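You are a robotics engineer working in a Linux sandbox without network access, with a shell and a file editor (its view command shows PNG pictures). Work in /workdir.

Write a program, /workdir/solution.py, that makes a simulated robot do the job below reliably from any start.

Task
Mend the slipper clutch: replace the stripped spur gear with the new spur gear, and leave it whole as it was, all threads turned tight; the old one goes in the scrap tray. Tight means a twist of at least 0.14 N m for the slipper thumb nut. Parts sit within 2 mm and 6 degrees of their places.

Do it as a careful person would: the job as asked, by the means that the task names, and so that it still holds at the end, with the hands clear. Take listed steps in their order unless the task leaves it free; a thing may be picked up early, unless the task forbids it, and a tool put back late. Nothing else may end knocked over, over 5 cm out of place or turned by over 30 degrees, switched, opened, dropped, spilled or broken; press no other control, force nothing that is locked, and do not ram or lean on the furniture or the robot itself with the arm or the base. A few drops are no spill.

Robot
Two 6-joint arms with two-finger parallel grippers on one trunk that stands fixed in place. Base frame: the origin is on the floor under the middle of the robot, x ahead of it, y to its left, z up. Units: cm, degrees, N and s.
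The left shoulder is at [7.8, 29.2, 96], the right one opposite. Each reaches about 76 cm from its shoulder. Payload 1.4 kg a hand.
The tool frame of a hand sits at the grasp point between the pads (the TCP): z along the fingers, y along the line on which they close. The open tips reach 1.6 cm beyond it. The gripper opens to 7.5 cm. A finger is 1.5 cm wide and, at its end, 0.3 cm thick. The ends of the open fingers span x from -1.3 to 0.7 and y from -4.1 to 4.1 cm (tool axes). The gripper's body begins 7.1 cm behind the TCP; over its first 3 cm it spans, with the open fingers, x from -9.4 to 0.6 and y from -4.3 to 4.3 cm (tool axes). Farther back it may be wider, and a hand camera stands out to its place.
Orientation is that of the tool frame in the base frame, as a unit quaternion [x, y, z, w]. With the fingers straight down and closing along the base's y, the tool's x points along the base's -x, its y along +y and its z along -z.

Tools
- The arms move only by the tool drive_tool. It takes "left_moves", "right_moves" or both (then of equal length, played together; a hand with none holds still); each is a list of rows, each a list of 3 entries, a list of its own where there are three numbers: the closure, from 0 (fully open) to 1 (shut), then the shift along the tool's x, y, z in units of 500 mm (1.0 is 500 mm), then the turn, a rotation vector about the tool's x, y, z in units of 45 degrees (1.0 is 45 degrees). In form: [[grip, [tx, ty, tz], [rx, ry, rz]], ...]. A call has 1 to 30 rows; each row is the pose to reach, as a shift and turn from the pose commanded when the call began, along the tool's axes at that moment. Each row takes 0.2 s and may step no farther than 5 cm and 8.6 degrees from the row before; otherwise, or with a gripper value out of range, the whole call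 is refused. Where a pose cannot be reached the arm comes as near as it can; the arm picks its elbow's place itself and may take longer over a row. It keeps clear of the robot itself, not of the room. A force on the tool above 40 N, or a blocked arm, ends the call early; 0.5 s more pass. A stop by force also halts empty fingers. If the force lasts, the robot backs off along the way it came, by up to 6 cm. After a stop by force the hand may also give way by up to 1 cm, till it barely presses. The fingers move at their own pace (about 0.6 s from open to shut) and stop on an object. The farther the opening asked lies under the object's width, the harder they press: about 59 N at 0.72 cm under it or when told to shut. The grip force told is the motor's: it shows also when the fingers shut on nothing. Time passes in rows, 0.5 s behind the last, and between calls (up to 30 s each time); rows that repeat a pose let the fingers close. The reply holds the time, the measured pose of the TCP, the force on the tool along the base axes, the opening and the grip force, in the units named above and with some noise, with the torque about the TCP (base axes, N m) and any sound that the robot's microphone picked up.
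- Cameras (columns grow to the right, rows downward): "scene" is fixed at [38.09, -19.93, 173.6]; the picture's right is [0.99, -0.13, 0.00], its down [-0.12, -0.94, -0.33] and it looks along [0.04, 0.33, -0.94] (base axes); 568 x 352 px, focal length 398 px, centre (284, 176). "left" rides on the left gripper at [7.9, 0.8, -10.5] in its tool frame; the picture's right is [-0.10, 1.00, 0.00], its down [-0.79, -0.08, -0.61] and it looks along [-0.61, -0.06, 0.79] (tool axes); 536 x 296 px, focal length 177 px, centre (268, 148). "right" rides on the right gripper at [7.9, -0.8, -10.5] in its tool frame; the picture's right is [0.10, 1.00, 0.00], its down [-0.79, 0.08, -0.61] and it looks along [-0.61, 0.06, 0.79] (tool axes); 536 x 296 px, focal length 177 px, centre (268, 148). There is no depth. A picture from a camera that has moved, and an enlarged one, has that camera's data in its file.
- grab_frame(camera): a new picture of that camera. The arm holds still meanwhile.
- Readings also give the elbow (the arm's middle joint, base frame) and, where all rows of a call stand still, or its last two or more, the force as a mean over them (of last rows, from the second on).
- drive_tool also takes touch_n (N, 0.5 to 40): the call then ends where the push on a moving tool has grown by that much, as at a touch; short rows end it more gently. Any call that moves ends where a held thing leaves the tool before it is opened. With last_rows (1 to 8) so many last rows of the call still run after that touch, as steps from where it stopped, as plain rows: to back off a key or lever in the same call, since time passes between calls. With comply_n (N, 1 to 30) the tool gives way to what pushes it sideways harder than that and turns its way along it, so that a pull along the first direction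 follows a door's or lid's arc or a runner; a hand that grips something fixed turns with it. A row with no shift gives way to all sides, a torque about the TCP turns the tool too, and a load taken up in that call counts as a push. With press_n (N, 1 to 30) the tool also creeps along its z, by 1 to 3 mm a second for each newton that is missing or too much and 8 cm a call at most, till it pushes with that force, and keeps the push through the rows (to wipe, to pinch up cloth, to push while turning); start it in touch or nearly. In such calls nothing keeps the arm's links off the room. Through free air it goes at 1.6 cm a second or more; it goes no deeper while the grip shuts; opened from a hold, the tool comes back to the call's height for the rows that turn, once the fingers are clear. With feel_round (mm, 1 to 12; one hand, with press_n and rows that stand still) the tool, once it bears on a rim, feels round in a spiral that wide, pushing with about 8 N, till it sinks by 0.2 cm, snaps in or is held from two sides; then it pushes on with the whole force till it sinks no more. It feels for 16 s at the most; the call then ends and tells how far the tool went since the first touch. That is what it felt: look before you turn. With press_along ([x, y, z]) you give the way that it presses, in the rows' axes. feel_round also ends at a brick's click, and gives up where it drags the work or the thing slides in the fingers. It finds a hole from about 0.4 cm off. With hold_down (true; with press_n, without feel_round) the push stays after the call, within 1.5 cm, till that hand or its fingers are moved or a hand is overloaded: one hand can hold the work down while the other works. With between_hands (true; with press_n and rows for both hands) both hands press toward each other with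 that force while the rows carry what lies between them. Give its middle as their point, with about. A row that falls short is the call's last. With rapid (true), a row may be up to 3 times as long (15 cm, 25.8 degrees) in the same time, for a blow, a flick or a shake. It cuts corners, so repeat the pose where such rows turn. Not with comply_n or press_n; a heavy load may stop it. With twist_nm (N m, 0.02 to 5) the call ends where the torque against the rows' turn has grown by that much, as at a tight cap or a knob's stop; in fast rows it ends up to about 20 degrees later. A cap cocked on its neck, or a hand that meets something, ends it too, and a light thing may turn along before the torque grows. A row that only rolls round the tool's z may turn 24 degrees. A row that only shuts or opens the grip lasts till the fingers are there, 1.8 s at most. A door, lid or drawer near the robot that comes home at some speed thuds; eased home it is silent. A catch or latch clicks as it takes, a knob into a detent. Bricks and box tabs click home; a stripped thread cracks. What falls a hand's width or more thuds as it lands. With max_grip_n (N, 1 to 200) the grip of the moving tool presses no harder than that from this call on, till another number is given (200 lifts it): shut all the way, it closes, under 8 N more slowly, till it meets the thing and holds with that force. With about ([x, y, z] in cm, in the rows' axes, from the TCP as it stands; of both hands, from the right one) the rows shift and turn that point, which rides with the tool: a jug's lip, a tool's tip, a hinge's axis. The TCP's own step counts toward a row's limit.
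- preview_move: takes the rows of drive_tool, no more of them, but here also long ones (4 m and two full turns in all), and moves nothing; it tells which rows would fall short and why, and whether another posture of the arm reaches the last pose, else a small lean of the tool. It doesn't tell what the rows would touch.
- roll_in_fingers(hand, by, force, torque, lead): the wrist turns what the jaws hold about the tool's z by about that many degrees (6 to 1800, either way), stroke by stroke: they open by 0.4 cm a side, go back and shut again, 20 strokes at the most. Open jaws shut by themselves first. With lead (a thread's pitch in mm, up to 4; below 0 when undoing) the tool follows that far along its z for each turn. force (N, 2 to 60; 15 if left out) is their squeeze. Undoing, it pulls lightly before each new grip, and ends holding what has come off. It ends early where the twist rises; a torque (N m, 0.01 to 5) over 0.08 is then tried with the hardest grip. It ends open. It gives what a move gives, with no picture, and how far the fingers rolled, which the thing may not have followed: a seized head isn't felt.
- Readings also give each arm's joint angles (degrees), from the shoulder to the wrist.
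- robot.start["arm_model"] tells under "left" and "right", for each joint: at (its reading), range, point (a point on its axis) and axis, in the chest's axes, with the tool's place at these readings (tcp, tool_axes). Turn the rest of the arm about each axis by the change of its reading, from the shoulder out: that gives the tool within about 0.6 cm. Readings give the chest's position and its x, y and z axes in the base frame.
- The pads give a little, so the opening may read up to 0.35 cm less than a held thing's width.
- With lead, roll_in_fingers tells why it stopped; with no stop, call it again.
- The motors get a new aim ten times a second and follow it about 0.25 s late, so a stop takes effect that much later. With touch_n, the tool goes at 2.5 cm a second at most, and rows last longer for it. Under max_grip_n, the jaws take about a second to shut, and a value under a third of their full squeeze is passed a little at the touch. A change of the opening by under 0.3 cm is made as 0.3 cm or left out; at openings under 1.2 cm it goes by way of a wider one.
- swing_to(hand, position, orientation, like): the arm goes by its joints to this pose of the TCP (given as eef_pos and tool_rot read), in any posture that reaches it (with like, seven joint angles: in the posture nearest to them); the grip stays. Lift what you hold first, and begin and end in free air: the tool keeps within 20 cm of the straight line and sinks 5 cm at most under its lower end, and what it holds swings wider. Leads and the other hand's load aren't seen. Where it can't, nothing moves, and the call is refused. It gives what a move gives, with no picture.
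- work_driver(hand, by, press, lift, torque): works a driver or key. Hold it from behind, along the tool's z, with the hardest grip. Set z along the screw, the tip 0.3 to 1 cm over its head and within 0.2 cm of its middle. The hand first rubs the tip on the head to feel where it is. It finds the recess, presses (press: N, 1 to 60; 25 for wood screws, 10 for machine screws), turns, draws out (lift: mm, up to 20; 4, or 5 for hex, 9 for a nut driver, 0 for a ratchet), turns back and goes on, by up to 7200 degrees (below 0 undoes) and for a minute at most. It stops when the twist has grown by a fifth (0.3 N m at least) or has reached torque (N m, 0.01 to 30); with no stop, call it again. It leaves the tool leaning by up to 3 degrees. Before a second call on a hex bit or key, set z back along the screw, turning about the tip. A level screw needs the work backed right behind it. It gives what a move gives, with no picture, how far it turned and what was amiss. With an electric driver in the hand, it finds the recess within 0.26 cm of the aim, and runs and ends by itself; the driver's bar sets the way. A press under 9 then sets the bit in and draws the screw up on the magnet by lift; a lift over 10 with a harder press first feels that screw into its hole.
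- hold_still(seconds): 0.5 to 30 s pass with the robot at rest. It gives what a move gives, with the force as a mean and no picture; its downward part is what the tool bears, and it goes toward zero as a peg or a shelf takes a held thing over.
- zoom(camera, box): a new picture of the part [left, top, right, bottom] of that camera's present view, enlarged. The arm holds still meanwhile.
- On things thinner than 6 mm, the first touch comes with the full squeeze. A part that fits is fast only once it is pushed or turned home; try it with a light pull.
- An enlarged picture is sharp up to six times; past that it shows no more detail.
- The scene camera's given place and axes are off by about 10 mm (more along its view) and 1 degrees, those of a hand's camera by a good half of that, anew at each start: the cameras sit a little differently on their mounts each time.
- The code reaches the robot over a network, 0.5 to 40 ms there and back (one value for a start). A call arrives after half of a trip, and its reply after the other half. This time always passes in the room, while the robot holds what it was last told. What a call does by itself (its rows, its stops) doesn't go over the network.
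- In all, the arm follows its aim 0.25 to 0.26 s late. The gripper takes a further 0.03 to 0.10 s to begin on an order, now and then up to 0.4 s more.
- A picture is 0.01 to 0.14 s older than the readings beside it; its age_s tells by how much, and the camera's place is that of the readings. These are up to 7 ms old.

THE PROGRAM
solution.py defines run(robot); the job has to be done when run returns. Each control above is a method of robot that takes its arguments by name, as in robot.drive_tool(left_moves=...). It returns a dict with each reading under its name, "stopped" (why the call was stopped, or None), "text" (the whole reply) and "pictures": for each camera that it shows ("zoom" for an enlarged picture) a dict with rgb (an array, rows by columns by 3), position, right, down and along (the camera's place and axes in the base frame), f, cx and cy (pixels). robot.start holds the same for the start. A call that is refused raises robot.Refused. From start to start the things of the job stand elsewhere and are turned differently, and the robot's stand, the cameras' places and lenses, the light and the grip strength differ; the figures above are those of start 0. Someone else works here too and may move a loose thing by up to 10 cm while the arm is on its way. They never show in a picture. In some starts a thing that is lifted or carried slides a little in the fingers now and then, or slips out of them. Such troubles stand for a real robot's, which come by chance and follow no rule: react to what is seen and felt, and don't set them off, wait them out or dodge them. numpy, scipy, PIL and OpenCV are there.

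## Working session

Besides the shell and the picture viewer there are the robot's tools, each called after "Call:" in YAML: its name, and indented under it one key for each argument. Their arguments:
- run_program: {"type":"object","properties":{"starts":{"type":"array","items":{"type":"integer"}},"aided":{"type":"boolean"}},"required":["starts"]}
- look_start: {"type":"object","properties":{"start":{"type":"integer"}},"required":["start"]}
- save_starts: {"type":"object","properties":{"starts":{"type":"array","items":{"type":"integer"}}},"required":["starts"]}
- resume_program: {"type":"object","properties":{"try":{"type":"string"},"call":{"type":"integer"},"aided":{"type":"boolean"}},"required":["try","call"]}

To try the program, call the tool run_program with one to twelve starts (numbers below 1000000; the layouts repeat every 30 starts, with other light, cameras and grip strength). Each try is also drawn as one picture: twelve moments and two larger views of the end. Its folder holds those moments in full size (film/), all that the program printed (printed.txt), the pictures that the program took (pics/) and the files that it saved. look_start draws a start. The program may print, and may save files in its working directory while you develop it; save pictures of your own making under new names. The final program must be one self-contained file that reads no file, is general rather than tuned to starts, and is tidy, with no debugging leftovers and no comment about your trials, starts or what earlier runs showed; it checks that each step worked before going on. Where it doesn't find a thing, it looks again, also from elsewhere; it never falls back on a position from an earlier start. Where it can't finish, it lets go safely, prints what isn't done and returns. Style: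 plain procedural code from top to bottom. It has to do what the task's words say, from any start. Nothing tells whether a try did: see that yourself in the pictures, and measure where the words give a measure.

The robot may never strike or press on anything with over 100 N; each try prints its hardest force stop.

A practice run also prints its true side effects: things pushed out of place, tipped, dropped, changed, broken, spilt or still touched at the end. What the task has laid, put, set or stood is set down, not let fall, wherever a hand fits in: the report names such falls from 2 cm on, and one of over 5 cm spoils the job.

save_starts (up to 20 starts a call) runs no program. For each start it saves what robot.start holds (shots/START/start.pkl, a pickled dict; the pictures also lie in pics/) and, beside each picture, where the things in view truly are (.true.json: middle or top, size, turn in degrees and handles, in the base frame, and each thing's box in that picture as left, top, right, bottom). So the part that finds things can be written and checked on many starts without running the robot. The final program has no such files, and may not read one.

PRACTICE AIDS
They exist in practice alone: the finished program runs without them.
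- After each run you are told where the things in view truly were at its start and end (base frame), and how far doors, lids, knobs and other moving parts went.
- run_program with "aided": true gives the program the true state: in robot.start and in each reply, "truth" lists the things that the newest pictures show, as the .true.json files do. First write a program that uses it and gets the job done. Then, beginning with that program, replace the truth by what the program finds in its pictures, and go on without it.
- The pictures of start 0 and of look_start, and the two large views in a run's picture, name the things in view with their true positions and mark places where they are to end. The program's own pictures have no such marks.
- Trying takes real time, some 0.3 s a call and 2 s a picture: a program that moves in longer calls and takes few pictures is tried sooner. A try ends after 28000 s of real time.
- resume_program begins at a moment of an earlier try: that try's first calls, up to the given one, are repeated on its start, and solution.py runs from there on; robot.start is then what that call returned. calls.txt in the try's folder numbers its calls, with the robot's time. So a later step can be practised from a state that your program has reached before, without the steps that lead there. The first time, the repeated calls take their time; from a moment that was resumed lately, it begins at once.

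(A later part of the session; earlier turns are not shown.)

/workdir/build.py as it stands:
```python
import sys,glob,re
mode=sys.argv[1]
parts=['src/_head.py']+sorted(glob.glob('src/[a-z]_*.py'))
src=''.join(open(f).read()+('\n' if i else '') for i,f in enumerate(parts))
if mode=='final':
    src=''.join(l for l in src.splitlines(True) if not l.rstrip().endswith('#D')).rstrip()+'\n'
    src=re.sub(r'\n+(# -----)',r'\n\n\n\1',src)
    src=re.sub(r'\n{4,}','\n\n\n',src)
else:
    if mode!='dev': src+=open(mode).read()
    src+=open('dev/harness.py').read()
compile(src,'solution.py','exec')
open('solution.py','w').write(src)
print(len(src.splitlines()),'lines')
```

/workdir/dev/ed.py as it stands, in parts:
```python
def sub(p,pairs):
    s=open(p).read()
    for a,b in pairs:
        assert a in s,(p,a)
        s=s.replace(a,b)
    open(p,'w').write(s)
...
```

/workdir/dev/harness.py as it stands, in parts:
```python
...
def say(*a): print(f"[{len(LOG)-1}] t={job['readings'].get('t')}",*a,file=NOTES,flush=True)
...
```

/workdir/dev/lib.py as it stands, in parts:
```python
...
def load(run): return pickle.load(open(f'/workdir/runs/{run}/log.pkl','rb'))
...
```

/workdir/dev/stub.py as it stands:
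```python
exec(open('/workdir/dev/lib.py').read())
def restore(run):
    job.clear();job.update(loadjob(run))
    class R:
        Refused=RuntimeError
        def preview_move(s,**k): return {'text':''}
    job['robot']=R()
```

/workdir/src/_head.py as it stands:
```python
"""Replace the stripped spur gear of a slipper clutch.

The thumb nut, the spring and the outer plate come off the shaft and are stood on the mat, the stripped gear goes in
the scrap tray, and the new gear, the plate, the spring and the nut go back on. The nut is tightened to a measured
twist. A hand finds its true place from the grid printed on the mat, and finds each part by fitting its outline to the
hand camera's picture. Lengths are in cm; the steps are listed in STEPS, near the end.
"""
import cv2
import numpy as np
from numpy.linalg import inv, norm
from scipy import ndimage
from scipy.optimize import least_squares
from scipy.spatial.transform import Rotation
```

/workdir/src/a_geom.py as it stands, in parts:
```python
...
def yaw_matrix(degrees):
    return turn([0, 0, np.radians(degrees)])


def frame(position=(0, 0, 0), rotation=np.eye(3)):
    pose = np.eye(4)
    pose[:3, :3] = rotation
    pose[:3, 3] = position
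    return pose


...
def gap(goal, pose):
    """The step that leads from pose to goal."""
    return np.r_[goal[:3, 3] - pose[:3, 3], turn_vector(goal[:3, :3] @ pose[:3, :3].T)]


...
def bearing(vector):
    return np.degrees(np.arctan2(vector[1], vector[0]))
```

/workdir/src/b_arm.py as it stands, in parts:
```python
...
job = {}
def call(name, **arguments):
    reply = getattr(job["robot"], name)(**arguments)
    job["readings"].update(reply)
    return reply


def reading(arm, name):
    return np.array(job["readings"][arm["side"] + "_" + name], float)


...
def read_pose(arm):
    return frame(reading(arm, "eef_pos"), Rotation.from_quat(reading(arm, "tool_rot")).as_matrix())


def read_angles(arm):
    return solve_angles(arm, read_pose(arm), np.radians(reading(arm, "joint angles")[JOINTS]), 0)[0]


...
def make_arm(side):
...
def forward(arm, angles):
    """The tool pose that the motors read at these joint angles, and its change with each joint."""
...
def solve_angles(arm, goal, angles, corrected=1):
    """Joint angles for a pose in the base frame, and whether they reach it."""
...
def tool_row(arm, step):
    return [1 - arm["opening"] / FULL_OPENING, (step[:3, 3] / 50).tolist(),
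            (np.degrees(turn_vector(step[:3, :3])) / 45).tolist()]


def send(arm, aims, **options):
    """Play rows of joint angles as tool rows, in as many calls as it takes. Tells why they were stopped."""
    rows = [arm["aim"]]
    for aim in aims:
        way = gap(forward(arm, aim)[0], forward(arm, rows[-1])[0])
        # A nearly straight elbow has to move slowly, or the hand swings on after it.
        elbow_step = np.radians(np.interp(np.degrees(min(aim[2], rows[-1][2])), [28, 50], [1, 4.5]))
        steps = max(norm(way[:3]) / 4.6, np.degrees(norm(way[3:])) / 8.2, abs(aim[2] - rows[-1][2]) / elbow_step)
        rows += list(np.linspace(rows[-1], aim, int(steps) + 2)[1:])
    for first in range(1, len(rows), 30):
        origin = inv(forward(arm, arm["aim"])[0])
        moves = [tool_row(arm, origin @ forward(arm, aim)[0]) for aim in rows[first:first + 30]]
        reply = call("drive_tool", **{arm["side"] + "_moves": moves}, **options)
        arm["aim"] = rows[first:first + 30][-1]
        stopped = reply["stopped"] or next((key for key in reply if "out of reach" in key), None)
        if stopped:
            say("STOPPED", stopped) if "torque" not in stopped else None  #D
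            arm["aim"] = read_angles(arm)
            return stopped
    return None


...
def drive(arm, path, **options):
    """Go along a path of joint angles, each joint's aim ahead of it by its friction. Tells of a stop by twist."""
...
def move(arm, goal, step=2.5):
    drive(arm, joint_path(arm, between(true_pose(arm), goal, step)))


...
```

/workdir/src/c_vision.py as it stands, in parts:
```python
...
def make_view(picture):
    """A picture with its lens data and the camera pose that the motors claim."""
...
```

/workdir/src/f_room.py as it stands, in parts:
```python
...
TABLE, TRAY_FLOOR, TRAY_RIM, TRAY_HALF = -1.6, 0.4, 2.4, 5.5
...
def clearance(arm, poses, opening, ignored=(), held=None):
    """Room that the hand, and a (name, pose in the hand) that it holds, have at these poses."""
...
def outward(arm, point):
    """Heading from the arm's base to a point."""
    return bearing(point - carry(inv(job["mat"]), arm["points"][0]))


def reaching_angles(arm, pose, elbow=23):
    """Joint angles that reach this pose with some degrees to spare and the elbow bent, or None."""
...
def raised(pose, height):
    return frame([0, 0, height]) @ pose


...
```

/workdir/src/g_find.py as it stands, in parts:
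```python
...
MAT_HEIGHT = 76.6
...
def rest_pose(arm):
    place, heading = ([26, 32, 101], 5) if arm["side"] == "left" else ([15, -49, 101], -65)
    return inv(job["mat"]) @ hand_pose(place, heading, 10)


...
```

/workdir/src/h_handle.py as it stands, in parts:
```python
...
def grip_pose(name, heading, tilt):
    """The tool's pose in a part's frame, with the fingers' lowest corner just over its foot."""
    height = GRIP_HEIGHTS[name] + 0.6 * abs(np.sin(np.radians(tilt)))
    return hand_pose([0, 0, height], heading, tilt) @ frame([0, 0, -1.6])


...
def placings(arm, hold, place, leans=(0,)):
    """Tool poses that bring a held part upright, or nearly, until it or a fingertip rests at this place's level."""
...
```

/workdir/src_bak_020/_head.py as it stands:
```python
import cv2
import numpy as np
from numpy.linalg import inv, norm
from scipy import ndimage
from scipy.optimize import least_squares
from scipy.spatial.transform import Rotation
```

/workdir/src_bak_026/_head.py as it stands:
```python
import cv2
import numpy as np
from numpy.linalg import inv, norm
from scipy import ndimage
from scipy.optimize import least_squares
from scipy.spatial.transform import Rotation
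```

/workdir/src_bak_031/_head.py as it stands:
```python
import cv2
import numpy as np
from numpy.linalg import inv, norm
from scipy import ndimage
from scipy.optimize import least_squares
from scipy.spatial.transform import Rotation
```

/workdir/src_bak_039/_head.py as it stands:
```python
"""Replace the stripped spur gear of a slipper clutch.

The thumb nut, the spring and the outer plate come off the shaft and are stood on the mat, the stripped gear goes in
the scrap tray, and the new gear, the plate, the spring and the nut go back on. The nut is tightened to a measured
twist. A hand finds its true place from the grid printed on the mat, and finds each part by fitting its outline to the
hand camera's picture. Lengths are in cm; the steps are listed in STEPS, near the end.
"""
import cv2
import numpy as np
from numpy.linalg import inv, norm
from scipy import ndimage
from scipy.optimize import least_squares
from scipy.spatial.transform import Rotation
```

```bash
cd /workdir && cut -c1-150 runs/043_start211/notes.txt | sed 's/^\[[0-9]*\] //'
```

```text
t=10.6 e40 aim [30.3 56.7 39.4 45.5 99.6 19.7] [59.11  0.45 92.43]
t=10.6     [29.9  55.45 40.57 44.98 99.34 19.75] [59.2   0.81 93.06] [-9.9  5.6 -3.2]
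t=10.6     [29.9  55.45 40.57 44.98 99.34 19.75] [59.2   0.81 93.06] [-9.9  5.6 -3.2]
t=10.6     [29.9  55.45 40.57 44.98 99.34 19.75] [59.2   0.81 93.06] [-9.9  5.6 -3.2]
t=10.6     [29.9  55.45 40.57 44.98 99.34 19.75] [59.2   0.81 93.06] [-9.9  5.6 -3.2]
t=10.6     [29.9  55.45 40.57 44.98 99.34 19.75] [59.2   0.81 93.06] [-9.9  5.6 -3.2]
t=10.6     [29.9  55.45 40.57 44.98 99.34 19.75] [59.2   0.81 93.06] [-9.9  5.6 -3.2]
t=10.6     [29.9  55.45 40.57 44.98 99.34 19.75] [59.2   0.81 93.06] [-9.9  5.6 -3.2]
t=10.6     [29.9  55.45 40.57 44.98 99.34 19.75] [59.2   0.81 93.06] [-9.9  5.6 -3.2]
t=14.4 e31 aim [30.3 61.7 30.4 47.5 98.4 20.3] [60.35 -0.7  92.59]
t=14.4     [30.   62.36 28.5  48.68 98.58 19.97] [60.58 -0.39 92.87] [-9.4  5.9 -3. ]
t=14.4     [30.   62.36 28.5  48.68 98.58 19.97] [60.58 -0.39 92.87] [-9.4  5.9 -3. ]
t=14.4     [30.   62.36 28.5  48.68 98.58 19.97] [60.58 -0.39 92.87] [-9.4  5.9 -3. ]
t=14.4     [30.   62.36 28.5  48.68 98.58 19.97] [60.58 -0.39 92.87] [-9.4  5.9 -3. ]
t=14.4     [30.   62.36 28.5  48.68 98.58 19.97] [60.58 -0.39 92.87] [-9.4  5.9 -3. ]
t=14.4     [30.   62.36 28.5  48.68 98.58 19.97] [60.58 -0.39 92.87] [-9.4  5.9 -3. ]
t=14.4     [30.   62.36 28.5  48.68 98.58 19.97] [60.58 -0.39 92.87] [-9.4  5.9 -3. ]
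t=14.4     [30.   62.36 28.5  48.68 98.58 19.97] [60.58 -0.39 92.87] [-9.4  5.9 -3. ]
t=14.4     [30.   62.36 28.5  48.68 98.58 19.97] [60.58 -0.39 92.87] [-9.4  5.9 -3. ]
t=14.4     [30.   62.36 28.5  48.68 98.58 19.97] [60.58 -0.39 92.87] [-9.4  5.9 -3. ]
t=14.4     [30.   62.36 28.5  48.68 98.58 19.97] [60.58 -0.39 92.87] [-9.4  5.9 -3. ]
t=14.4     [30.   62.36 28.5  48.68 98.58 19.97] [60.58 -0.39 92.87] [-9.4  5.9 -3. ]
t=14.4     [30.   62.36 28.5  48.68 98.58 19.97] [60.58 -0.39 92.87] [-9.4  5.9 -3. ]
t=14.4     [30.   62.36 28.5  48.68 98.58 19.97] [60.58 -0.39 92.87] [-9.4  5.9 -3. ]
t=19.4 e26 aim [30.2 65.7 25.4 47.3 99.6 20.3] [61.58 -0.9  91.66]
t=19.4     [29.97 66.9  25.23 48.52 99.15 20.1 ] [61.2  -0.52 90.21] [-0.5 -0.6 -1.8]
t=19.4     [29.97 66.9  25.23 48.52 99.15 20.1 ] [61.2  -0.52 90.21] [-0.5 -0.6 -1.8]
t=19.4     [29.97 66.9  25.23 48.52 99.15 20.1 ] [61.2  -0.52 90.21] [-0.5 -0.6 -1.8]
t=19.4     [29.97 66.9  25.23 48.52 99.15 20.1 ] [61.2  -0.52 90.21] [-0.5 -0.6 -1.8]
t=19.4     [29.97 66.9  25.23 48.52 99.15 20.1 ] [61.2  -0.52 90.21] [-0.5 -0.6 -1.8]
t=19.4     [29.97 66.9  25.23 48.52 99.15 20.1 ] [61.2  -0.52 90.21] [-0.5 -0.6 -1.8]
t=19.4     [29.97 66.9  25.23 48.52 99.15 20.1 ] [61.2  -0.52 90.21] [-0.5 -0.6 -1.8]
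t=19.4     [29.97 66.9  25.23 48.52 99.15 20.1 ] [61.2  -0.52 90.21] [-0.5 -0.6 -1.8]
t=19.4     [29.97 66.9  25.23 48.52 99.15 20.1 ] [61.2  -0.52 90.21] [-0.5 -0.6 -1.8]
t=19.4     [29.97 66.9  25.23 48.52 99.15 20.1 ] [61.2  -0.52 90.21] [-0.5 -0.6 -1.8]
t=19.4     [29.97 66.9  25.23 48.52 99.15 20.1 ] [61.2  -0.52 90.21] [-0.5 -0.6 -1.8]
t=19.4     [29.97 66.9  25.23 48.52 99.15 20.1 ] [61.2  -0.52 90.21] [-0.5 -0.6 -1.8]
t=19.4     [29.97 66.9  25.23 48.52 99.15 20.1 ] [61.2  -0.52 90.21] [-0.5 -0.6 -1.8]
t=19.4     [29.97 66.9  25.23 48.52 99.15 20.1 ] [61.2  -0.52 90.21] [-0.5 -0.6 -1.8]
t=24.9 e33 aim [30.3 63.9 33.5 40.3 98.4 19.7] [61.68 -1.43 89.81]
t=24.9     [30.1  65.31 31.76 42.28 98.72 19.99] [61.53 -1.01 89.  ] [-3.3  1.5 -1.1]
t=24.9     [30.1  65.31 31.76 42.28 98.72 19.99] [61.53 -1.01 89.  ] [-3.3  1.5 -1.1]
t=24.9     [30.1  65.31 31.76 42.28 98.72 19.99] [61.53 -1.01 89.  ] [-3.3  1.5 -1.1]
t=24.9     [30.1  65.31 31.76 42.28 98.72 19.99] [61.53 -1.01 89.  ] [-3.3  1.5 -1.1]
t=24.9     [30.1  65.31 31.76 42.28 98.72 19.99] [61.53 -1.01 89.  ] [-3.3  1.5 -1.1]
t=24.9     [30.1  65.31 31.76 42.28 98.72 19.99] [61.53 -1.01 89.  ] [-3.3  1.5 -1.1]
t=24.9     [30.1  65.31 31.76 42.28 98.72 19.99] [61.53 -1.01 89.  ] [-3.3  1.5 -1.1]
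t=24.9     [30.1  65.31 31.76 42.28 98.72 19.99] [61.53 -1.01 89.  ] [-3.3  1.5 -1.1]
t=24.9     [30.1  65.31 31.76 42.28 98.72 19.99] [61.53 -1.01 89.  ] [-3.3  1.5 -1.1]
t=24.9     [30.1  65.31 31.76 42.28 98.72 19.99] [61.53 -1.01 89.  ] [-3.3  1.5 -1.1]
t=24.9     [30.1  65.31 31.76 42.28 98.72 19.99] [61.53 -1.01 89.  ] [-3.3  1.5 -1.1]
t=24.9     [30.1  65.31 31.76 42.28 98.72 19.99] [61.53 -1.01 89.  ] [-3.3  1.5 -1.1]
t=24.9     [30.1  65.31 31.76 42.28 98.72 19.99] [61.53 -1.01 89.  ] [-3.3  1.5 -1.1]
t=24.9     [30.1  65.31 31.76 42.28 98.72 19.99] [61.53 -1.01 89.  ] [-3.3  1.5 -1.1]
t=30.7 e25 aim [29.7 63.9 24.4 48.5 99.6 19.9] [61.76 -0.35 93.96]
t=30.7     [29.79 62.33 25.95 47.91 99.32 19.96] [61.59 -0.45 94.76] [-10.1   5.7  -2.1]
t=30.7     [29.79 62.33 25.95 47.91 99.32 19.96] [61.59 -0.45 94.76] [-10.1   5.7  -2.1]
t=30.7     [29.79 62.33 25.95 47.91 99.32 19.96] [61.59 -0.45 94.76] [-10.1   5.7  -2.1]
t=30.7     [29.79 62.33 25.95 47.91 99.32 19.96] [61.59 -0.45 94.76] [-10.1   5.7  -2.1]
t=30.7     [29.79 62.33 25.95 47.91 99.32 19.96] [61.59 -0.45 94.76] [-10.1   5.7  -2.1]
t=30.7     [29.79 62.33 25.95 47.91 99.32 19.96] [61.59 -0.45 94.76] [-10.1   5.7  -2.1]
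t=30.7     [29.79 62.33 25.95 47.91 99.32 19.96] [61.59 -0.45 94.76] [-10.1   5.7  -2.1]
t=30.7     [29.79 62.33 25.95 47.91 99.32 19.96] [61.59 -0.45 94.76] [-10.1   5.7  -2.1]
t=30.7     [29.79 62.33 25.95 47.91 99.32 19.96] [61.59 -0.45 94.76] [-10.1   5.7  -2.1]
t=30.7     [29.79 62.33 25.95 47.91 99.32 19.96] [61.59 -0.45 94.76] [-10.1   5.7  -2.1]
t=30.7     [29.79 62.33 25.95 47.91 99.32 19.96] [61.59 -0.45 94.76] [-10.1   5.7  -2.1]
t=30.7     [29.79 62.33 25.95 47.91 99.32 19.96] [61.59 -0.45 94.76] [-10.1   5.7  -2.1]
t=30.7     [29.79 62.33 25.95 47.91 99.32 19.96] [61.59 -0.45 94.76] [-10.1   5.7  -2.1]
t=30.7     [29.79 62.33 25.95 47.91 99.32 19.96] [61.59 -0.45 94.76] [-10.1   5.7  -2.1]
t=30.7     [29.79 62.33 25.95 47.91 99.32 19.96] [61.59 -0.45 94.76] [-10.1   5.7  -2.1]
t=30.7     [29.79 62.33 25.95 47.91 99.32 19.96] [61.59 -0.45 94.76] [-10.1   5.7  -2.1]
t=30.7     [29.79 62.33 25.95 47.91 99.32 19.96] [61.59 -0.45 94.76] [-10.1   5.7  -2.1]
t=30.7     [29.79 62.33 25.95 47.91 99.32 19.96] [61.59 -0.45 94.76] [-10.1   5.7  -2.1]
t=30.7     [29.79 62.33 25.95 47.91 99.32 19.96] [61.59 -0.45 94.76] [-10.1   5.7  -2.1]
t=30.7     [29.79 62.33 25.95 47.91 99.32 19.96] [61.59 -0.45 94.76] [-10.1   5.7  -2.1]
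t=30.7     [29.79 62.33 25.95 47.91 99.32 19.96] [61.59 -0.45 94.76] [-10.1   5.7  -2.1]
t=30.7     [29.79 62.33 25.95 47.91 99.32 19.96] [61.59 -0.45 94.76] [-10.1   5.7  -2.1]
t=30.7     [29.79 62.33 25.95 47.91 99.32 19.96] [61.59 -0.45 94.76] [-10.1   5.7  -2.1]
t=30.7     [29.79 62.33 25.95 47.91 99.32 19.96] [61.59 -0.45 94.76] [-10.1   5.7  -2.1]
```

```bash
cd /workdir && cat > /tmp/d.py <<'E'
exec(open('/workdir/dev/stub.py').read())
import sys
run=sys.argv[1]; restore(run); L=load(run); arm=job['left']
job['readings']=dict(L[0][2]); eye0=inv(read_pose(arm))@make_view(L[0][2]['pictures']['left'])['claimed']
print([k for n,_,r in L if n=='zoom' for k in r][:8])
out=[]
for n,k,r in L[1:]:
    if n=='drive_tool':
        if out: print(' z',np.round([o[0] for o in out],1).tolist(),'\n sh',np.round([o[1] for o in out],1).tolist(),'\n el',np.round([o[2] for o in out],1).tolist())
        out=[]; print(len(k.get('left_moves',[])),r['t'],r['left_eef_pos'],r['left_joint angles'])
    else:
        read=make_view(r['pictures']['zoom'])['claimed']@inv(eye0)
        a=np.degrees(solve_angles(arm,read,np.radians([30,50,60,45,100,20]),0)[0]); out.append((read[2,3],a[1],a[2]))
print(' z',np.round([o[0] for o in out],1).tolist(),'\n sh',np.round([o[1] for o in out],1).tolist(),'\n el',np.round([o[2] for o in out],1).tolist())
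E
python3 /tmp/d.py 043_start211
```

```text
['stopped', 'text', '8.94 times; it has an f, cx and cy of its own', 'truth', 'pictures', 'stopped', 'text', '8.94 times; it has an f, cx and cy of its own']
0 5.2 [29.39, 16.33, 101.01] [26.5, 7.8, 0.0, 89.2, 82.1, 90.4, 26.2]
14 8.5 [53.68, 3.93, 91.39] [29.8, 44.6, 0.0, 60.4, 44.7, 98.9, 20.0]
8 10.6 [59.2, 0.81, 93.06] [29.9, 55.5, 0.0, 40.5, 44.9, 99.4, 19.8]
 z [93.0, 93.0, 93.0, 93.0, 93.0, 93.0, 93.0, 93.0] 
 sh [55.5, 55.5, 55.5, 55.5, 55.5, 55.5, 55.5, 55.5] 
 el [40.7, 40.7, 40.7, 40.7, 40.7, 40.7, 40.7, 40.7]
7 14.4 [60.58, -0.39, 92.87] [30.1, 62.3, 0.0, 28.7, 48.6, 98.7, 20.1]
 z [92.6, 91.6, 91.5, 91.5, 91.5, 91.5, 91.5, 91.5, 91.5, 91.5, 91.5, 91.5, 91.5, 91.5] 
 sh [62.5, 63.3, 63.2, 63.2, 63.1, 63.1, 63.1, 63.1, 63.1, 63.1, 63.1, 63.1, 63.1, 63.1] 
 el [28.9, 29.0, 29.3, 29.4, 29.6, 29.6, 29.6, 29.7, 29.7, 29.7, 29.7, 29.7, 29.7, 29.7]
6 19.4 [61.2, -0.52, 90.21] [30.0, 67.5, 0.0, 24.2, 49.1, 99.2, 20.2]
 z [89.6, 89.4, 90.2, 90.1, 90.1, 90.1, 90.1, 90.1, 90.1, 90.1, 90.1, 90.1, 90.1, 90.1] 
 sh [67.2, 67.8, 67.6, 67.6, 67.6, 67.6, 67.6, 67.6, 67.6, 67.6, 67.5, 67.5, 67.5, 67.5] 
 el [25.8, 24.9, 24.2, 24.2, 24.2, 24.1, 24.1, 24.1, 24.1, 24.1, 24.3, 24.3, 24.3, 24.3]
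9 24.9 [61.53, -1.01, 89.0] [30.1, 65.1, 0.0, 32.2, 41.9, 98.7, 20.0]
 z [88.9, 89.0, 89.0, 89.0, 89.0, 89.0, 89.0, 89.0, 89.0, 89.0, 89.0, 89.0, 89.0, 89.0] 
 sh [65.0, 64.9, 64.9, 64.9, 64.9, 64.9, 64.9, 64.9, 64.9, 64.9, 64.9, 64.9, 64.9, 64.9] 
 el [32.5, 32.8, 32.7, 32.7, 32.7, 32.7, 32.7, 32.7, 32.7, 32.7, 32.7, 32.8, 32.8, 32.8]
10 30.7 [61.59, -0.45, 94.76] [29.8, 62.5, 0.0, 25.5, 48.1, 99.3, 19.9]
 z [95.2, 93.5, 93.0, 93.0, 93.0, 93.0, 93.0, 93.0, 93.0, 93.0, 93.0, 93.0, 93.0, 93.0, 93.0, 93.0, 93.0, 92.9, 92.9, 92.9, 92.9, 92.9, 92.9, 92.9] 
 sh [63.1, 63.8, 63.9, 63.9, 63.9, 63.9, 63.9, 63.9, 63.9, 63.9, 63.9, 63.9, 63.9, 63.9, 63.9, 63.9, 64.0, 64.0, 64.0, 64.0, 64.0, 64.0, 64.0, 64.0] 
 el [23.9, 25.2, 25.8, 25.8, 25.8, 25.7, 25.7, 25.8, 25.8, 25.8, 25.8, 25.7, 25.8, 25.8, 25.8, 25.7, 25.7, 25.7, 25.7, 25.7, 25.7, 25.6, 25.7, 25.7]
```

```bash
cd /workdir && cat > dev/exp_far.py <<'E'


def run(robot):
    import time
    job.update({"robot": robot, "readings": dict(robot.start), "mat": frame([0, 0, MAT_HEIGHT]), "lying": {}})
    job.update(left=make_arm("left"), right=make_arm("right"))
    arm = job["left"]
    eye0 = arm["eye"].copy()
    move(job["right"], rest_pose(job["right"]))
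    def go(deg, n):
        a = read_angles(arm); b = np.radians(deg)
        drive(arm, list(np.linspace(a, b, n + 1)))
    def raw(deg, n, still):
        origin = inv(forward(arm, arm["aim"])[0])
        aims = list(np.linspace(arm["aim"], np.radians(deg), n + 1)[1:]); aims += [aims[-1]] * still
        t0 = job['readings']['t']
        r = call("drive_tool", left_moves=[tool_row(arm, origin @ forward(arm, a)[0]) for a in aims])
        arm["aim"] = aims[-1]
        zs, el = [reading(arm, 'eef_pos')[2]], [reading(arm, 'joint angles')[3]]
        for i in range(3):
            time.sleep(0.25)
            p = make_view(call('zoom', camera='left', box=[0, 0, 60, 30])['pictures']['zoom'])['claimed'] @ inv(eye0)
            zs.append(p[2, 3]); el.append(np.degrees(solve_angles(arm, p, arm['aim'], 0)[0][2]))
        call('hold_still', seconds=0.5)
        say(deg, n, still, 'took', round(r['t'] - t0, 1), 'z-aim', np.round(np.array(zs) - forward(arm, arm['aim'])[0][2, 3], 2), 'el', np.round(el, 1), r['stopped'])
    go([30, 45, 60, 45, 99, 20], 14)
    A, B, C = [30, 56, 42, 43, 99, 20], [30, 65, 26, 49, 99, 20], [30, 65, 33, 42, 99, 20]
    go(A, 8)
    for k, still in ((1, 0), (1, 6), (1.8, 0)):
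        raw(B, int(16 * k), min(still, 30 - int(16 * k))); raw(C, int(7 * k), still); raw(B, int(7 * k), still); raw(A, int(16 * k), 0)
    def lag(tag):
        res = []
        for d in ([30, 40, 70, 40, 95, 15], [25, 35, 75, 45, 90, 10], [30, 40, 70, 40, 95, 15], [35, 45, 65, 35, 100, 20], [30, 40, 70, 40, 95, 15]):
            go(d, 6); res.append(np.degrees(read_angles(arm)) - d)
        say(tag, np.mean(res[1:], 0).round(2), np.std(res[1:], 0).round(2))
    lag('plain')
    arm['aim'] = arm['aim'] + np.radians([1, -1.5, 1, 2, -1, 2]); lag('corrupt')
    for rep in range(2):
        before = reading(arm, 'eef_pos'); t0 = job['readings']['t']
        arm['aim'] = read_angles(arm)
        r = call('swing_to', hand='left', position=before.tolist(), orientation=reading(arm, 'tool_rot').tolist(), like=reading(arm, 'joint angles').tolist())
        say('swing', r['t'] - t0, reading(arm, 'eef_pos') - before, r['text'][-200:])
        lag('swung')
        arm['aim'] = arm['aim'] - np.radians([1, -1.5, 1, 2, -1, 2])
E
python3 build.py dev/exp_far.py
```

```text
2003 lines
```

Call:
run_program:
  starts: [211]
  aided: true

```text
start 211: the program ran to its end; ended at 114 s after 85 calls; force stops 0; side effects: none; picture: runs/044_start211/film.png
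truly, at the start (base frame, cm): new spur gear middle [52.2, -5.0, 77.0], turned 128.0 degrees; outer slipper plate middle [48.6, 9.7, 84.5], turned -45.0 degrees; slipper thumb nut middle [48.6, 9.7, 86.9], turned -45.0 degrees; stripped spur gear middle [48.6, 9.7, 83.5], turned -45.0 degrees; scrap tray top [60.6, 0.5, 77.0], turned -45.0 degrees; transmission middle [46.9, 11.4, 81.9], turned -45.0 degrees; repair board middle [47.9, 9.0, 76.2], turned -45.0 degrees; scrap tray middle [60.6, 0.5, 77.8], turned -45.0 degrees; slipper leaflet middle [68.5, 27.7, 88.3], turned -54.0 degrees
truly, at the end (base frame, cm): new spur gear middle [52.2, -5.0, 77.0], turned 128.0 degrees; outer slipper plate middle [48.6, 9.7, 84.5], turned -45.0 degrees; slipper thumb nut middle [48.6, 9.7, 86.9], turned -45.0 degrees; stripped spur gear middle [48.6, 9.7, 83.5], turned -45.0 degrees; scrap tray top [60.6, 0.5, 77.0], turned -45.0 degrees; transmission middle [46.9, 11.4, 81.9], turned -45.0 degrees; repair board middle [47.9, 9.0, 76.2], turned -45.0 degrees; scrap tray middle [60.6, 0.5, 77.8], turned -45.0 degrees; slipper leaflet middle [68.5, 27.7, 88.3], turned -54.0 degrees
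```

```bash
cd /workdir && cut -c1-220 runs/044_start211/notes.txt | sed 's/^\[[0-9]*\] //'
```

```text
t=16.2 [30, 65, 26, 49, 99, 20] 16 0 took 3.7 z-aim [0.11 0.06 0.06 0.06] el [25.8 26.3 26.3 26.4] None
t=19.9 [30, 65, 33, 42, 99, 20] 7 0 took 1.9 z-aim [-1.25 -1.54 -1.54 -1.54] el [29.7 30.4 30.6 30.6] None
t=23.6 [30, 65, 26, 49, 99, 20] 7 0 took 2.0 z-aim [0.47 0.51 0.66 0.66] el [25.5 25.8 25.3 25.3] None
t=29.2 [30, 56, 42, 43, 99, 20] 16 0 took 3.8 z-aim [-1.2  -1.26 -1.26 -1.26] el [43.  43.2 43.2 43.2] None
t=35.9 [30, 65, 26, 49, 99, 20] 16 6 took 4.9 z-aim [0.69 0.66 0.66 0.66] el [25.4 26.  26.  26. ] None
t=40.8 [30, 65, 33, 42, 99, 20] 7 6 took 3.1 z-aim [-0.81 -0.83 -0.84 -0.84] el [31.1 31.4 31.5 31.5] None
t=45.7 [30, 65, 26, 49, 99, 20] 7 6 took 3.1 z-aim [0.55 0.51 0.51 0.51] el [26.1 26.7 26.7 26.8] None
t=51.2 [30, 56, 42, 43, 99, 20] 16 0 took 3.8 z-aim [-1.33 -1.39 -1.39 -1.39] el [40.6 40.9 40.9 40.9] None
t=59.2 [30, 65, 26, 49, 99, 20] 28 0 took 6.2 z-aim [-0.16 -0.54 -0.54 -0.54] el [25.3 26.3 26.6 26.6] None
t=64.1 [30, 65, 33, 42, 99, 20] 12 0 took 3.1 z-aim [-0.79 -1.09 -1.07 -1.05] el [32.2 32.9 33.1 33. ] None
t=68.8 [30, 65, 26, 49, 99, 20] 12 0 took 2.9 z-aim [0.37 0.34 0.34 0.34] el [26.3 26.7 26.7 26.6] None
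t=76.7 [30, 56, 42, 43, 99, 20] 28 0 took 6.1 z-aim [-1.21 -1.25 -1.25 -1.25] el [40.9 41.2 41.2 41.2] None
t=86.5 plain [-0.03  0.29 -0.67  0.47 -0.1   0.12] [0.06 0.09 0.22 0.38 0.13 0.18]
t=95.1 corrupt [-1.06  1.88 -1.86 -1.59  0.84 -1.91] [0.06 0.16 0.26 0.31 0.06 0.28]
t=95.8 swing 0.7000000000000028 [-0.04 -0.05 -0.14] .0
right_joint angles: [-64.3, -11.7, 0.0, 107.1, 74.5, 90.2, 0.9]
right_elbow: [4.5, -27.0, 121.89]
chest position: [0.01, -0.02, 96.0]
chest axes: [[1.0, 0.0, 0.0], [0.0, 1.0, 0.0], [0.0, 0.0, 1.0]]
t=104.5 swung [ 0.06 -0.02 -0.07 -0.09 -0.01  0.06] [0.08 0.26 0.26 0.25 0.1  0.08]
t=105.2 swing 0.7000000000000028 [-0.05  0.04 -0.17] 1
right_joint angles: [-64.3, -11.7, 0.0, 107.1, 74.5, 90.2, 0.8]
right_elbow: [4.6, -27.02, 121.91]
chest position: [0.01, -0.02, 96.0]
chest axes: [[1.0, 0.0, 0.0], [0.0, 1.0, 0.0], [0.0, 0.0, 1.0]]
t=113.8 swung [-0.02 -0.02 -0.04 -0.11 -0.01  0.04] [0.14 0.33 0.35 0.44 0.03 0.14]
```

```bash
cd /workdir && cat > /tmp/e.py <<'E'
exec(open('/workdir/dev/stub.py').read())
import sys
say=lambda *a:None
for run in sys.argv[1:]:
    restore(run); arm=job['left']; job['stack']={}; job['lying']={}; job['sidestep']=0
    print(run,'outward',round(outward(arm,job['tray'][:3,3]),1),job['tray'][:3,3])
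    for tilt in (22,30,35):
        hold=('old gear',inv(grip_pose('old gear',0,tilt)))
        middle = job["tray"][:3, 3] + [0, 0, TRAY_FLOOR]
        for sh in (0,0.8,1.5):
            place=middle - yaw_matrix(outward(arm, middle))[:, 0] * sh
            res=[]
            for tool in placings(arm,hold,place,(0,)):
                way=[raised(tool,3.5),raised(tool,1.2),tool]
                a=[reaching_angles(arm,p,5) for p in way[::2]]
                if a[0] is None or a[1] is None: continue
                res.append((round(np.degrees(a[0][2])),round(np.degrees(a[1][2])),round(bearing(tool[:,1])-90),round(clearance(arm,way,[5.2,6.2],held=hold),2)))
            print(' ',tilt,sh,[r for r in res if r[3]>0.3][:5])
E
python3 /tmp/e.py 040_start218 040_start211 040_start217 040_start210
```

```text
040_start218 outward 22.3 [14.968  2.97   0.   ]
  22 0 []
  22 0.8 []
  22 1.5 []
  30 0 []
  30 0.8 []
  30 1.5 []
  35 0 [(27, 35, 40, np.float64(0.79))]
  35 0.8 [(38, 43, 40, np.float64(0.37))]
  35 1.5 []
040_start211 outward 17.2 [14.667  2.75   0.   ]
  22 0 []
  22 0.8 []
  22 1.5 []
  30 0 [(19, 32, 40, np.float64(0.93))]
  30 0.8 [(41, 46, 30, np.float64(0.32)), (35, 41, 40, np.float64(0.53)), (20, 32, 50, np.float64(0.39))]
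  30 1.5 [(47, 51, 30, np.float64(0.39)), (31, 38, -20, np.float64(0.67))]
  35 0 [(47, 51, 40, np.float64(0.79)), (38, 43, 50, np.float64(0.81)), (35, 41, -20, np.float64(0.7))]
  35 0.8 [(57, 60, 30, np.float64(0.34)), (53, 56, 40, np.float64(0.36)), (43, 48, -20, np.float64(0.92)), (25, 34, -30, np.float64(0.65))]
  35 1.5 [(49, 53, -20, np.float64(0.48))]
040_start217 outward 27.6 [14.78   2.815  0.   ]
  22 0 []
  22 0.8 []
  22 1.5 []
  30 0 []
  30 0.8 []
  30 1.5 []
  35 0 [(38, 43, 40, np.float64(0.83)), (31, 36, 50, np.float64(0.77))]
  35 0.8 [(46, 49, 40, np.float64(0.36))]
  35 1.5 []
040_start210 outward 19.9 [15.007  2.942  0.   ]
  22 0 [(40, 45, 30, np.float64(0.73)), (39, 44, 0, np.float64(0.33)), (37, 43, 40, np.float64(1.18)), (34, 41, -10, np.float64(1.04)), (31, 38, 50, np.float64(1.17))]
  22 0.8 [(47, 51, 30, np.float64(0.68)), (44, 49, 40, np.float64(0.79)), (42, 47, -10, np.float64(1.14)), (40, 45, 50, np.float64(0.6)), (37, 43, -20, np.float64(1.11))]
  22 1.5 [(52, 56, 30, np.float64(0.63)), (49, 54, 40, np.float64(0.39)), (48, 52, -10, np.float64(0.9)), (43, 48, -20, np.float64(0.87)), (36, 42, -30, np.float64(0.66))]
  30 0 [(61, 64, 40, np.float64(0.95)), (59, 62, -10, np.float64(0.59)), (56, 60, 50, np.float64(0.93)), (53, 57, -20, np.float64(0.81)), (49, 53, 60, np.float64(0.81))]
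  30 0.8 [(65, 68, 40, np.float64(0.52)), (63, 66, -10, np.float64(0.32)), (61, 64, 50, np.float64(0.39)), (58, 61, -20, np.float64(1.06)), (54, 58, 60, np.float64(0.37))]
  30 1.5 [(62, 65, -20, np.float64(0.74)), (55, 58, -30, np.float64(0.39))]
  35 0 [(71, 73, 40, np.float64(0.81)), (69, 71, -10, np.float64(0.65)), (66, 69, 50, np.float64(0.79)), (63, 66, -20, np.float64(0.71)), (59, 62, 60, np.float64(0.69))]
  35 0.8 [(74, 77, 40, np.float64(0.35)), (72, 75, -10, np.float64(0.37)), (67, 70, -20, np.float64(0.97)), (59, 62, -30, np.float64(0.69))]
  35 1.5 [(70, 73, -20, np.float64(0.54))]
```

```bash
cd /workdir && cat > /tmp/f.py <<'E'
import pickle,sys,numpy as np
np.set_printoptions(precision=2,suppress=True,linewidth=200)
for run in sys.argv[1:]:
    M=[m for m in pickle.load(open(f'runs/{run}/job.pkl','rb'))['moves'] if m[0]=='left' and not m[4]]
    far=int(np.argmin([min(p[2] for p in m[1]) for m in M]))
    def res(ms):
        r=np.degrees([m[3]-m[1][-1] for m in ms if abs(m[1][-1][5]-m[1][0][5])<0.9 and len(m[1])>5])
        return np.median(r,0),len(r)
    print(run,'min elbow',round(np.degrees(min(p[2] for p in M[far][1]))),'before',*res(M[:far-2]),'after',*res(M[far+4:far+30]))
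E
python3 /tmp/f.py 040_start211 040_start218 040_start217 040_start210 040_start219 035_start70 035_start71 035_start72 035_start74 035_start75 035_start76 035_start77 035_start79 033_start31 033_start38
```

```text
040_start211 min elbow 24 before [-0.04  0.01 -0.13  0.08 -0.09  0.04] 24 after [ 0.03 -0.13  0.22 -0.1   0.02  0.07] 24
040_start218 min elbow 17 before [-0.   -0.08  0.15 -0.2   0.04  0.02] 21 after [-0.01 -0.04  0.25 -0.2  -0.04 -0.05] 24
040_start217 min elbow 26 before [ 0.   -0.17  0.13 -0.1  -0.02 -0.02] 34 after [-0.12 -0.41 -0.12 -0.01  0.05 -0.06] 18
040_start210 min elbow 31 before [ 0.   -0.24  0.22 -0.28 -0.01  0.05] 19 after [ 0.08 -0.17  0.26 -0.17  0.07  0.01] 26
040_start219 min elbow 43 before [ 0.1   0.06 -0.11 -0.11 -0.01  0.13] 21 after [ 0.    0.    0.01 -0.09 -0.02 -0.05] 25
035_start70 min elbow 29 before [ 0.01 -0.23  0.32 -0.16 -0.05 -0.06] 21 after [-0.02 -0.33  0.52 -0.36 -0.09  0.03] 23
035_start71 min elbow 32 before [-0.03 -0.03  0.01 -0.09 -0.   -0.02] 22 after [-0.07  0.13 -0.22  0.05 -0.08 -0.08] 23
035_start72 min elbow 26 before [-0.08  0.04 -0.05  0.06 -0.02 -0.02] 19 after [-0.   -0.01 -0.03  0.   -0.11 -0.  ] 25
035_start74 min elbow 30 before [ 0.01 -0.04 -0.05  0.08 -0.03 -0.  ] 22 after [-0.04 -0.01 -0.02 -0.04 -0.06 -0.08] 24
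035_start75 min elbow 27 before [-0.06 -0.09  0.02  0.03  0.01  0.01] 21 after [-0.02 -0.05 -0.14  0.15 -0.03 -0.02] 25
035_start76 min elbow 33 before [-0.02 -0.13  0.07 -0.    0.06 -0.07] 23 after [-0.12 -0.02  0.14 -0.13 -0.08 -0.08] 23
035_start77 min elbow 23 before [-0.05 -0.02  0.03  0.01 -0.12 -0.01] 23 after [-0.1   0.04 -0.07  0.08 -0.05  0.09] 22
035_start79 min elbow 50 before [ 0.   -0.08 -0.03  0.03  0.05 -0.  ] 19 after [-0.1  -0.09 -0.06 -0.06 -0.03  0.  ] 24
033_start31 min elbow 25 before [-0.04 -0.11  0.23 -0.13 -0.   -0.02] 24 after [-0.06 -0.04  0.11 -0.04 -0.02  0.1 ] 23
033_start38 min elbow 24 before [-0.08  0.03 -0.08  0.05  0.04  0.02] 24 after [ 0.03 -0.1   0.16  0.07  0.02 -0.  ] 24
```

```bash
cd /workdir && grep -h tighten runs/040_*/notes.txt | cut -c1-260; cat > /tmp/g.py <<'E'
exec(open('/workdir/dev/lib.py').read())
out=[]
for run in sys.argv[1:]:
    L=load(run); R=dict(L[0][2]); a={'side':'left'}; job['readings']=R
    eye0=inv(read_pose(a))@make_view(L[0][2]['pictures']['left'])['claimed']; ds=[]
    for n,k,r in L[1:]:
        R.update(r)
        if n=='zoom' and k['camera']=='left':
            p=r['pictures']['zoom']; u,_,vt=np.linalg.svd(np.array([p['right'],p['down'],p['along']]).T)
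            d=gap(frame(p['position'],u@vt)@inv(eye0),read_pose(a)); ds.append(np.r_[d[:3]@read_pose(a)[:3,:3],np.degrees(d[3:]@read_pose(a)[:3,:3])])
    ds=np.array(ds); print(run,'median',np.median(ds,0),'|d|',np.percentile(norm(ds[:,:3],axis=1),[50,90,99,100]),'rot',np.percentile(norm(ds[:,3:],axis=1),[50,90]))
E
python3 /tmp/g.py 040_start211 040_start218 040_start217 040_start210 040_start219 035_start70 035_start77
```

```text
[385] t=691.5 tighten 0.06 [0.1  0.27 0.09 0.23 0.26 0.19 0.25 0.22 0.26 0.26 0.27 0.26 0.32] <nut [0.0, 0.99, 10.3] y-73 t0> <trans [-2.47, 1.06, 5.3] y-45 t0>
[420] t=703.4 tighten 0.06 [0.115 0.145 0.235 0.215 0.365 0.215 0.225 0.255 0.265 0.285 0.325] <nut [0.0, 0.99, 10.3] y-65 t0> <trans [-2.4, 0.99, 5.3] y-45 t0>
[421] t=737.4 tighten 0.07 [0.17 0.22 0.25 0.25 0.27 0.2  0.21 0.29 0.31 0.28] <nut [-0.0, 0.99, 10.3] y-55 t0> <trans [-2.4, 0.99, 5.3] y-45 t0>
[424] t=728.2 tighten 0.06 [0.22 0.29 0.26 0.2  0.18 0.22 0.25 0.38 0.26] <nut [-0.0, 0.99, 10.3] y-59 t0> <trans [-2.47, 1.06, 5.3] y-45 t0>
[430] t=702.1 tighten 0.07 [0.12 0.14 0.18 0.17 0.25 0.26 0.21 0.22 0.09 0.19 0.09 0.05] <nut [-0.0, 0.99, 10.3] y-49 t0> <trans [-2.4, 0.99, 5.3] y-45 t0>
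040_start211 median [-0.004  0.021  0.027 -0.051 -0.083  0.041] |d| [0.048 0.07  0.095 0.104] rot [0.13  0.198]
040_start218 median [-0.03  -0.006 -0.021 -0.021 -0.021 -0.046] |d| [0.049 0.079 0.136 0.168] rot [0.107 0.147]
040_start217 median [-0.018 -0.008  0.007  0.065  0.031 -0.013] |d| [0.036 0.064 0.073 0.076] rot [0.095 0.16 ]
040_start210 median [-0.052 -0.032  0.005  0.032  0.019 -0.051] |d| [0.065 0.093 0.112 0.124] rot [0.104 0.15 ]
040_start219 median [ 0.02   0.005  0.023  0.004  0.078 -0.009] |d| [0.043 0.065 0.087 0.117] rot [0.099 0.152]
035_start70 median [ 0.02   0.024  0.004  0.031  0.    -0.095] |d| [0.042 0.068 0.107 0.145] rot [0.122 0.182]
035_start77 median [ 0.025  0.004 -0.002 -0.061 -0.061  0.023] |d| [0.037 0.082 0.178 0.371] rot [0.122 0.178]
```

```bash
cd /workdir && python3 - <<'E'
import pickle,numpy as np
for run,a in (('040_start219',411),('040_start210',366)):
    L=pickle.load(open(f'runs/{run}/log.pkl','rb'))
    print(run)
    for i in range(a,len(L)-1):
        n,k,r=L[i]
        if n=='drive_tool':
            T=[(t['yaw']) for t in r.get('truth',[]) if 'thumb' in t['name'] and 'centre' in t]
            extra=[x for x in r['text'].splitlines() if not x.startswith(('left','right','chest','t:'))]
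            print(i,len(k['left_moves']),r['left_joint angles'][6],r['left_torque'][2],r['left_wrist_force'],r['left_gripper_width'],r['left_gripper_force'],T,[e[:70] for e in extra])
E
```

```text
040_start219
411 21 -70.2 0.09 [-7.2, 0.9, -0.1] 1.93 50.0 [55.0] []
412 1 -70.1 -0.01 [-0.6, 0.3, -0.6] 3.61 0.1 [55.0] []
413 21 73.9 -0.06 [-3.6, 1.7, 0.9] 3.61 0.0 [55.0] []
414 1 74.2 -0.02 [-2.7, 1.6, -0.3] 1.93 50.0 [55.0] []
415 21 -18.7 -0.04 [0.7, -1.1, 0.6] 1.9 50.5 [-38.0] ['stopped in row 15 (left hand): the torque grew by the amount asked; th']
416 1 -18.8 0.02 [0.8, 0.2, 0.5] 3.61 0.2 [-38.0] []
417 14 74.3 -0.05 [-4.7, 2.7, -0.8] 3.61 0.1 [-38.0] []
418 1 74.3 -0.01 [-2.9, 2.8, 0.0] 1.99 50.3 [-38.0] []
419 2 71.7 0.19 [4.4, -3.5, 1.4] 1.99 49.7 [-40.0] []
420 2 69.7 0.21 [7.5, -2.3, 1.5] 1.99 50.0 [-42.0] []
421 2 67.4 0.25 [2.6, -2.8, -0.1] 1.99 49.8 [-44.0] []
422 2 65.3 0.24 [5.3, -2.2, 1.6] 1.99 49.9 [-45.0] []
423 2 63.2 0.32 [1.5, -2.6, -1.4] 1.99 49.9 [-47.0] []
424 2 61.2 0.33 [6.4, -4.2, 0.9] 1.99 50.1 [-48.0] []
425 2 59.2 0.28 [3.2, -2.0, -0.4] 1.99 50.2 [-48.0] []
426 2 57.0 0.29 [0.7, -0.6, -0.9] 1.96 50.4 [-49.0] []
427 2 54.4 0.16 [5.2, -2.4, -1.2] 1.96 50.1 [-49.0] []
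428 2 51.8 0.26 [7.5, -3.1, -1.4] 1.96 50.1 [-49.0] []
429 2 48.4 0.16 [6.6, -2.9, -0.6] 1.93 49.5 [-49.0] []
430 2 45.5 0.12 [3.6, -1.4, -0.1] 1.9 49.8 [-49.0] []
431 1 44.6 0.08 [3.9, -1.8, 0.7] 3.61 0.0 [-49.0] []
432 5 44.6 0.05 [-0.3, -1.2, -1.7] 3.61 0.0 [-49.0] []
040_start210
366 1 -69.8 -0.04 [0.7, -0.6, -0.4] 3.62 0.1 [51.0] []
367 21 74.3 -0.03 [-4.6, 2.8, -1.3] 3.62 0.0 [51.0] []
368 1 74.8 0.02 [-3.9, 3.6, 0.1] 1.93 40.9 [51.0] []
369 21 -27.2 -0.07 [0.8, -0.6, -0.4] 1.93 40.3 [-50.0] ['stopped in row 16 (left hand): the torque grew by the amount asked; th']
370 1 -27.1 -0.07 [0.7, -0.4, 0.3] 3.62 0.1 [-50.0] []
371 15 74.9 -0.05 [-5.0, 2.8, -0.9] 3.62 0.1 [-50.0] []
372 1 74.8 0.01 [-4.5, 3.1, -0.2] 1.94 58.7 [-50.0] []
373 2 72.4 0.16 [-1.3, 1.1, -0.6] 1.93 58.8 [-53.0] []
374 2 70.1 0.33 [4.2, -2.1, -0.3] 1.93 59.4 [-55.0] []
375 2 68.0 0.15 [3.5, -0.8, 0.4] 1.94 58.4 [-57.0] []
376 2 65.9 0.29 [3.8, -2.5, 0.3] 1.94 58.9 [-59.0] []
377 2 64.0 0.32 [4.1, -2.4, 0.1] 1.94 58.6 [-61.0] []
378 2 62.1 0.25 [4.4, -1.6, 0.2] 1.94 59.0 [-63.0] []
379 2 60.2 0.31 [3.7, -1.8, 0.7] 1.94 59.3 [-65.0] []
380 2 58.5 0.28 [4.3, -1.4, 0.2] 1.94 59.0 [-66.0] []
381 2 56.8 0.32 [3.8, -2.0, -0.4] 1.94 59.1 [-68.0] []
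382 2 55.2 0.32 [3.6, -2.1, -0.1] 1.94 59.4 [-69.0] []
383 2 53.9 0.33 [4.9, -1.9, 0.9] 1.94 59.4 [-71.0] []
384 2 52.7 0.32 [2.9, -1.3, 0.6] 1.94 59.1 [-72.0] []
385 2 51.3 0.38 [4.4, -3.9, 0.9] 1.94 59.2 [-73.0] []
386 1 49.8 0.06 [3.9, -1.7, -0.2] 3.64 0.0 [-73.0] []
387 5 49.7 -0.02 [0.1, 0.6, -1.8] 3.64 0.1 [-73.0] []
```

```bash
cd /workdir && cat dev/ed.py && python3 - <<'E'
import sys; sys.path.insert(0,'dev')
from ed import *
sub('src/b_arm.py','''        elbow_step = np.radians(np.interp(np.degrees(min(aim[2], rows[-1][2])), [28, 50], [1, 4.5]))
''','''        elbow_step = np.radians(np.interp(np.degrees(min(aim[2], rows[-1][2])), [28, 42, 55], [0.7, 1.5, 4.5]))
''')
E
sed -n 150,215p src/b_arm.py; grep -n "def enlarged" -A8 src/d_look.py; grep -n "def wide_view" -A4 src/d_look.py; grep -n "def first_usable" -A34 src/f_room.py
```

```text
def sub(p,pairs):
    s=open(p).read()
    for a,b in pairs:
        assert a in s,(p,a)
        s=s.replace(a,b)
    open(p,'w').write(s)
def cut(p,a,b,new):
    s=open(p).read();i=s.index(a);j=s.index(b,i) if b else len(s)
    open(p,'w').write(s[:i]+new+s[j:])
def send(arm, aims, **options):
    """Play rows of joint angles as tool rows, in as many calls as it takes. Tells why they were stopped."""
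    rows = [arm["aim"]]
    for aim in aims:
        way = gap(forward(arm, aim)[0], forward(arm, rows[-1])[0])
        # A nearly straight elbow has to move slowly, or the hand swings on after it.
        elbow_step = np.radians(np.interp(np.degrees(min(aim[2], rows[-1][2])), [28, 50], [1, 4.5]))
        steps = max(norm(way[:3]) / 4.6, np.degrees(norm(way[3:])) / 8.2, abs(aim[2] - rows[-1][2]) / elbow_step)
        rows += list(np.linspace(rows[-1], aim, int(steps) + 2)[1:])
    for first in range(1, len(rows), 30):
        origin = inv(forward(arm, arm["aim"])[0])
        moves = [tool_row(arm, origin @ forward(arm, aim)[0]) for aim in rows[first:first + 30]]
        reply = call("drive_tool", **{arm["side"] + "_moves": moves}, **options)
        arm["aim"] = rows[first:first + 30][-1]
        stopped = reply["stopped"] or next((key for key in reply if "out of reach" in key), None)
        if stopped:
            say("STOPPED", stopped) if "torque" not in stopped else None  #D
            arm["aim"] = read_angles(arm)
            return stopped
    return None


def check_stop(arm, stopped):
    """Raise a setback if the held part has left the fingers or the move was cut short."""
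    if arm["holds"] and abs(finger_gap(arm) - WIDTHS[arm["holds"][0]]) > 0.4:
        job["missing"], arm["holds"] = arm["holds"][0], None
        raise RuntimeError("the %s slipped out of the fingers" % job["missing"])
    if stopped:
        raise RuntimeError("the %s arm was stopped: %s" % (arm["side"], stopped))


def drive(arm, path, **options):
    """Go along a path of joint angles, each joint's aim ahead of it by its friction. Tells of a stop by twist."""
    if path is None:
        raise RuntimeError("the %s arm cannot reach where it has to go" % arm["side"])
    lead, aims = np.clip(arm["aim"] + DROOP - path[0], -FRICTION, FRICTION), []
    for before, angles in zip(path, path[1:]):
        lead = np.clip(lead + 30 * (angles - before), -FRICTION, FRICTION)
        aims.append(np.clip(angles + lead - DROOP, arm["limits"][0] + 0.002, arm["limits"][1] - 0.002))
    stopped = send(arm, aims, **options)
    job.setdefault("moves", []).append((arm["side"], path, aims, read_angles(arm), stopped))  #D
    check_stop(arm, None if "twist_nm" in options else stopped)
    return stopped


def move(arm, goal, step=2.5):
    drive(arm, joint_path(arm, between(true_pose(arm), goal, step)))


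def relax(arm):
    """Aim at where the joints are, so that none of them is about to slip."""
    check_stop(arm, send(arm, [read_angles(arm) - DROOP]))


def set_fingers(arm, opening, **options):
    arm["opening"] = float(np.clip(opening, 0, FULL_OPENING))
    send(arm, [arm["aim"]], **options)
31:def enlarged(arm, middle, times):
32-    """An enlarged picture about a pixel of the hand's camera."""
33-    size = np.array(arm["lens"]["rgb"].shape[1::-1])
34-    corner = np.round(np.clip(middle - size / times / 2, 0, size - size / times))
35-    box = np.r_[corner, corner + np.floor(size / times)].astype(int).tolist()
36-    return make_view(call("zoom", camera=arm["side"], box=box)["pictures"]["zoom"])
37-
38-
39-def pixel_of(arm, point):
97:def wide_view(arm):
98-    return placed(arm, make_view(call("grab_frame", camera=arm["side"])["pictures"][arm["side"]]))
168:def first_usable(arm, poses, opening, ignored=(), held=None, rooms=(0.9, 0.3, 0.0), lift=3.0):
169-    """The first of these poses that the hand can come down to with room around it, or None."""
170-    known = {}
171-    for room in rooms:
172-        for number, pose in enumerate(poses):
173-            way = [raised(pose, lift), raised(pose, lift / 3), pose]
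174-            if number not in known:
175-                known[number] = clearance(arm, way, opening, ignored, held)
176-            if known[number] >= room:
177-                if reaches(arm, way[::2]) and body_allows(arm, way[::2]):
178-                    return pose
179-                known[number] = -np.inf
180-    return None
181-
182-
183-def approach(arm, goal, lift, tolerance):
184-    """Come down to a pose, again with a trimmed aim while it is missed, and rest there."""
185-    trim = np.zeros(3)
186-    for attempt in range(3):
187-        if attempt:
188-            move(arm, raised(goal, lift), 1.0)
189-        move(arm, frame(trim) @ goal, 0.45)
190-        relax(arm)
191-        miss = goal[:3, 3] - true_pose(arm)[:3, 3]
192-        say("approach", attempt, miss)  #D
193-        if norm(miss[:2]) < tolerance and abs(miss[2]) < 0.2:
194-            break
195-        trim = np.clip(trim + 0.6 * miss, -0.7, 0.7)Traceback (most recent call last):
  File "<stdin>", line 3, in <module>
TypeError: sub() takes 2 positional arguments but 3 were given
```

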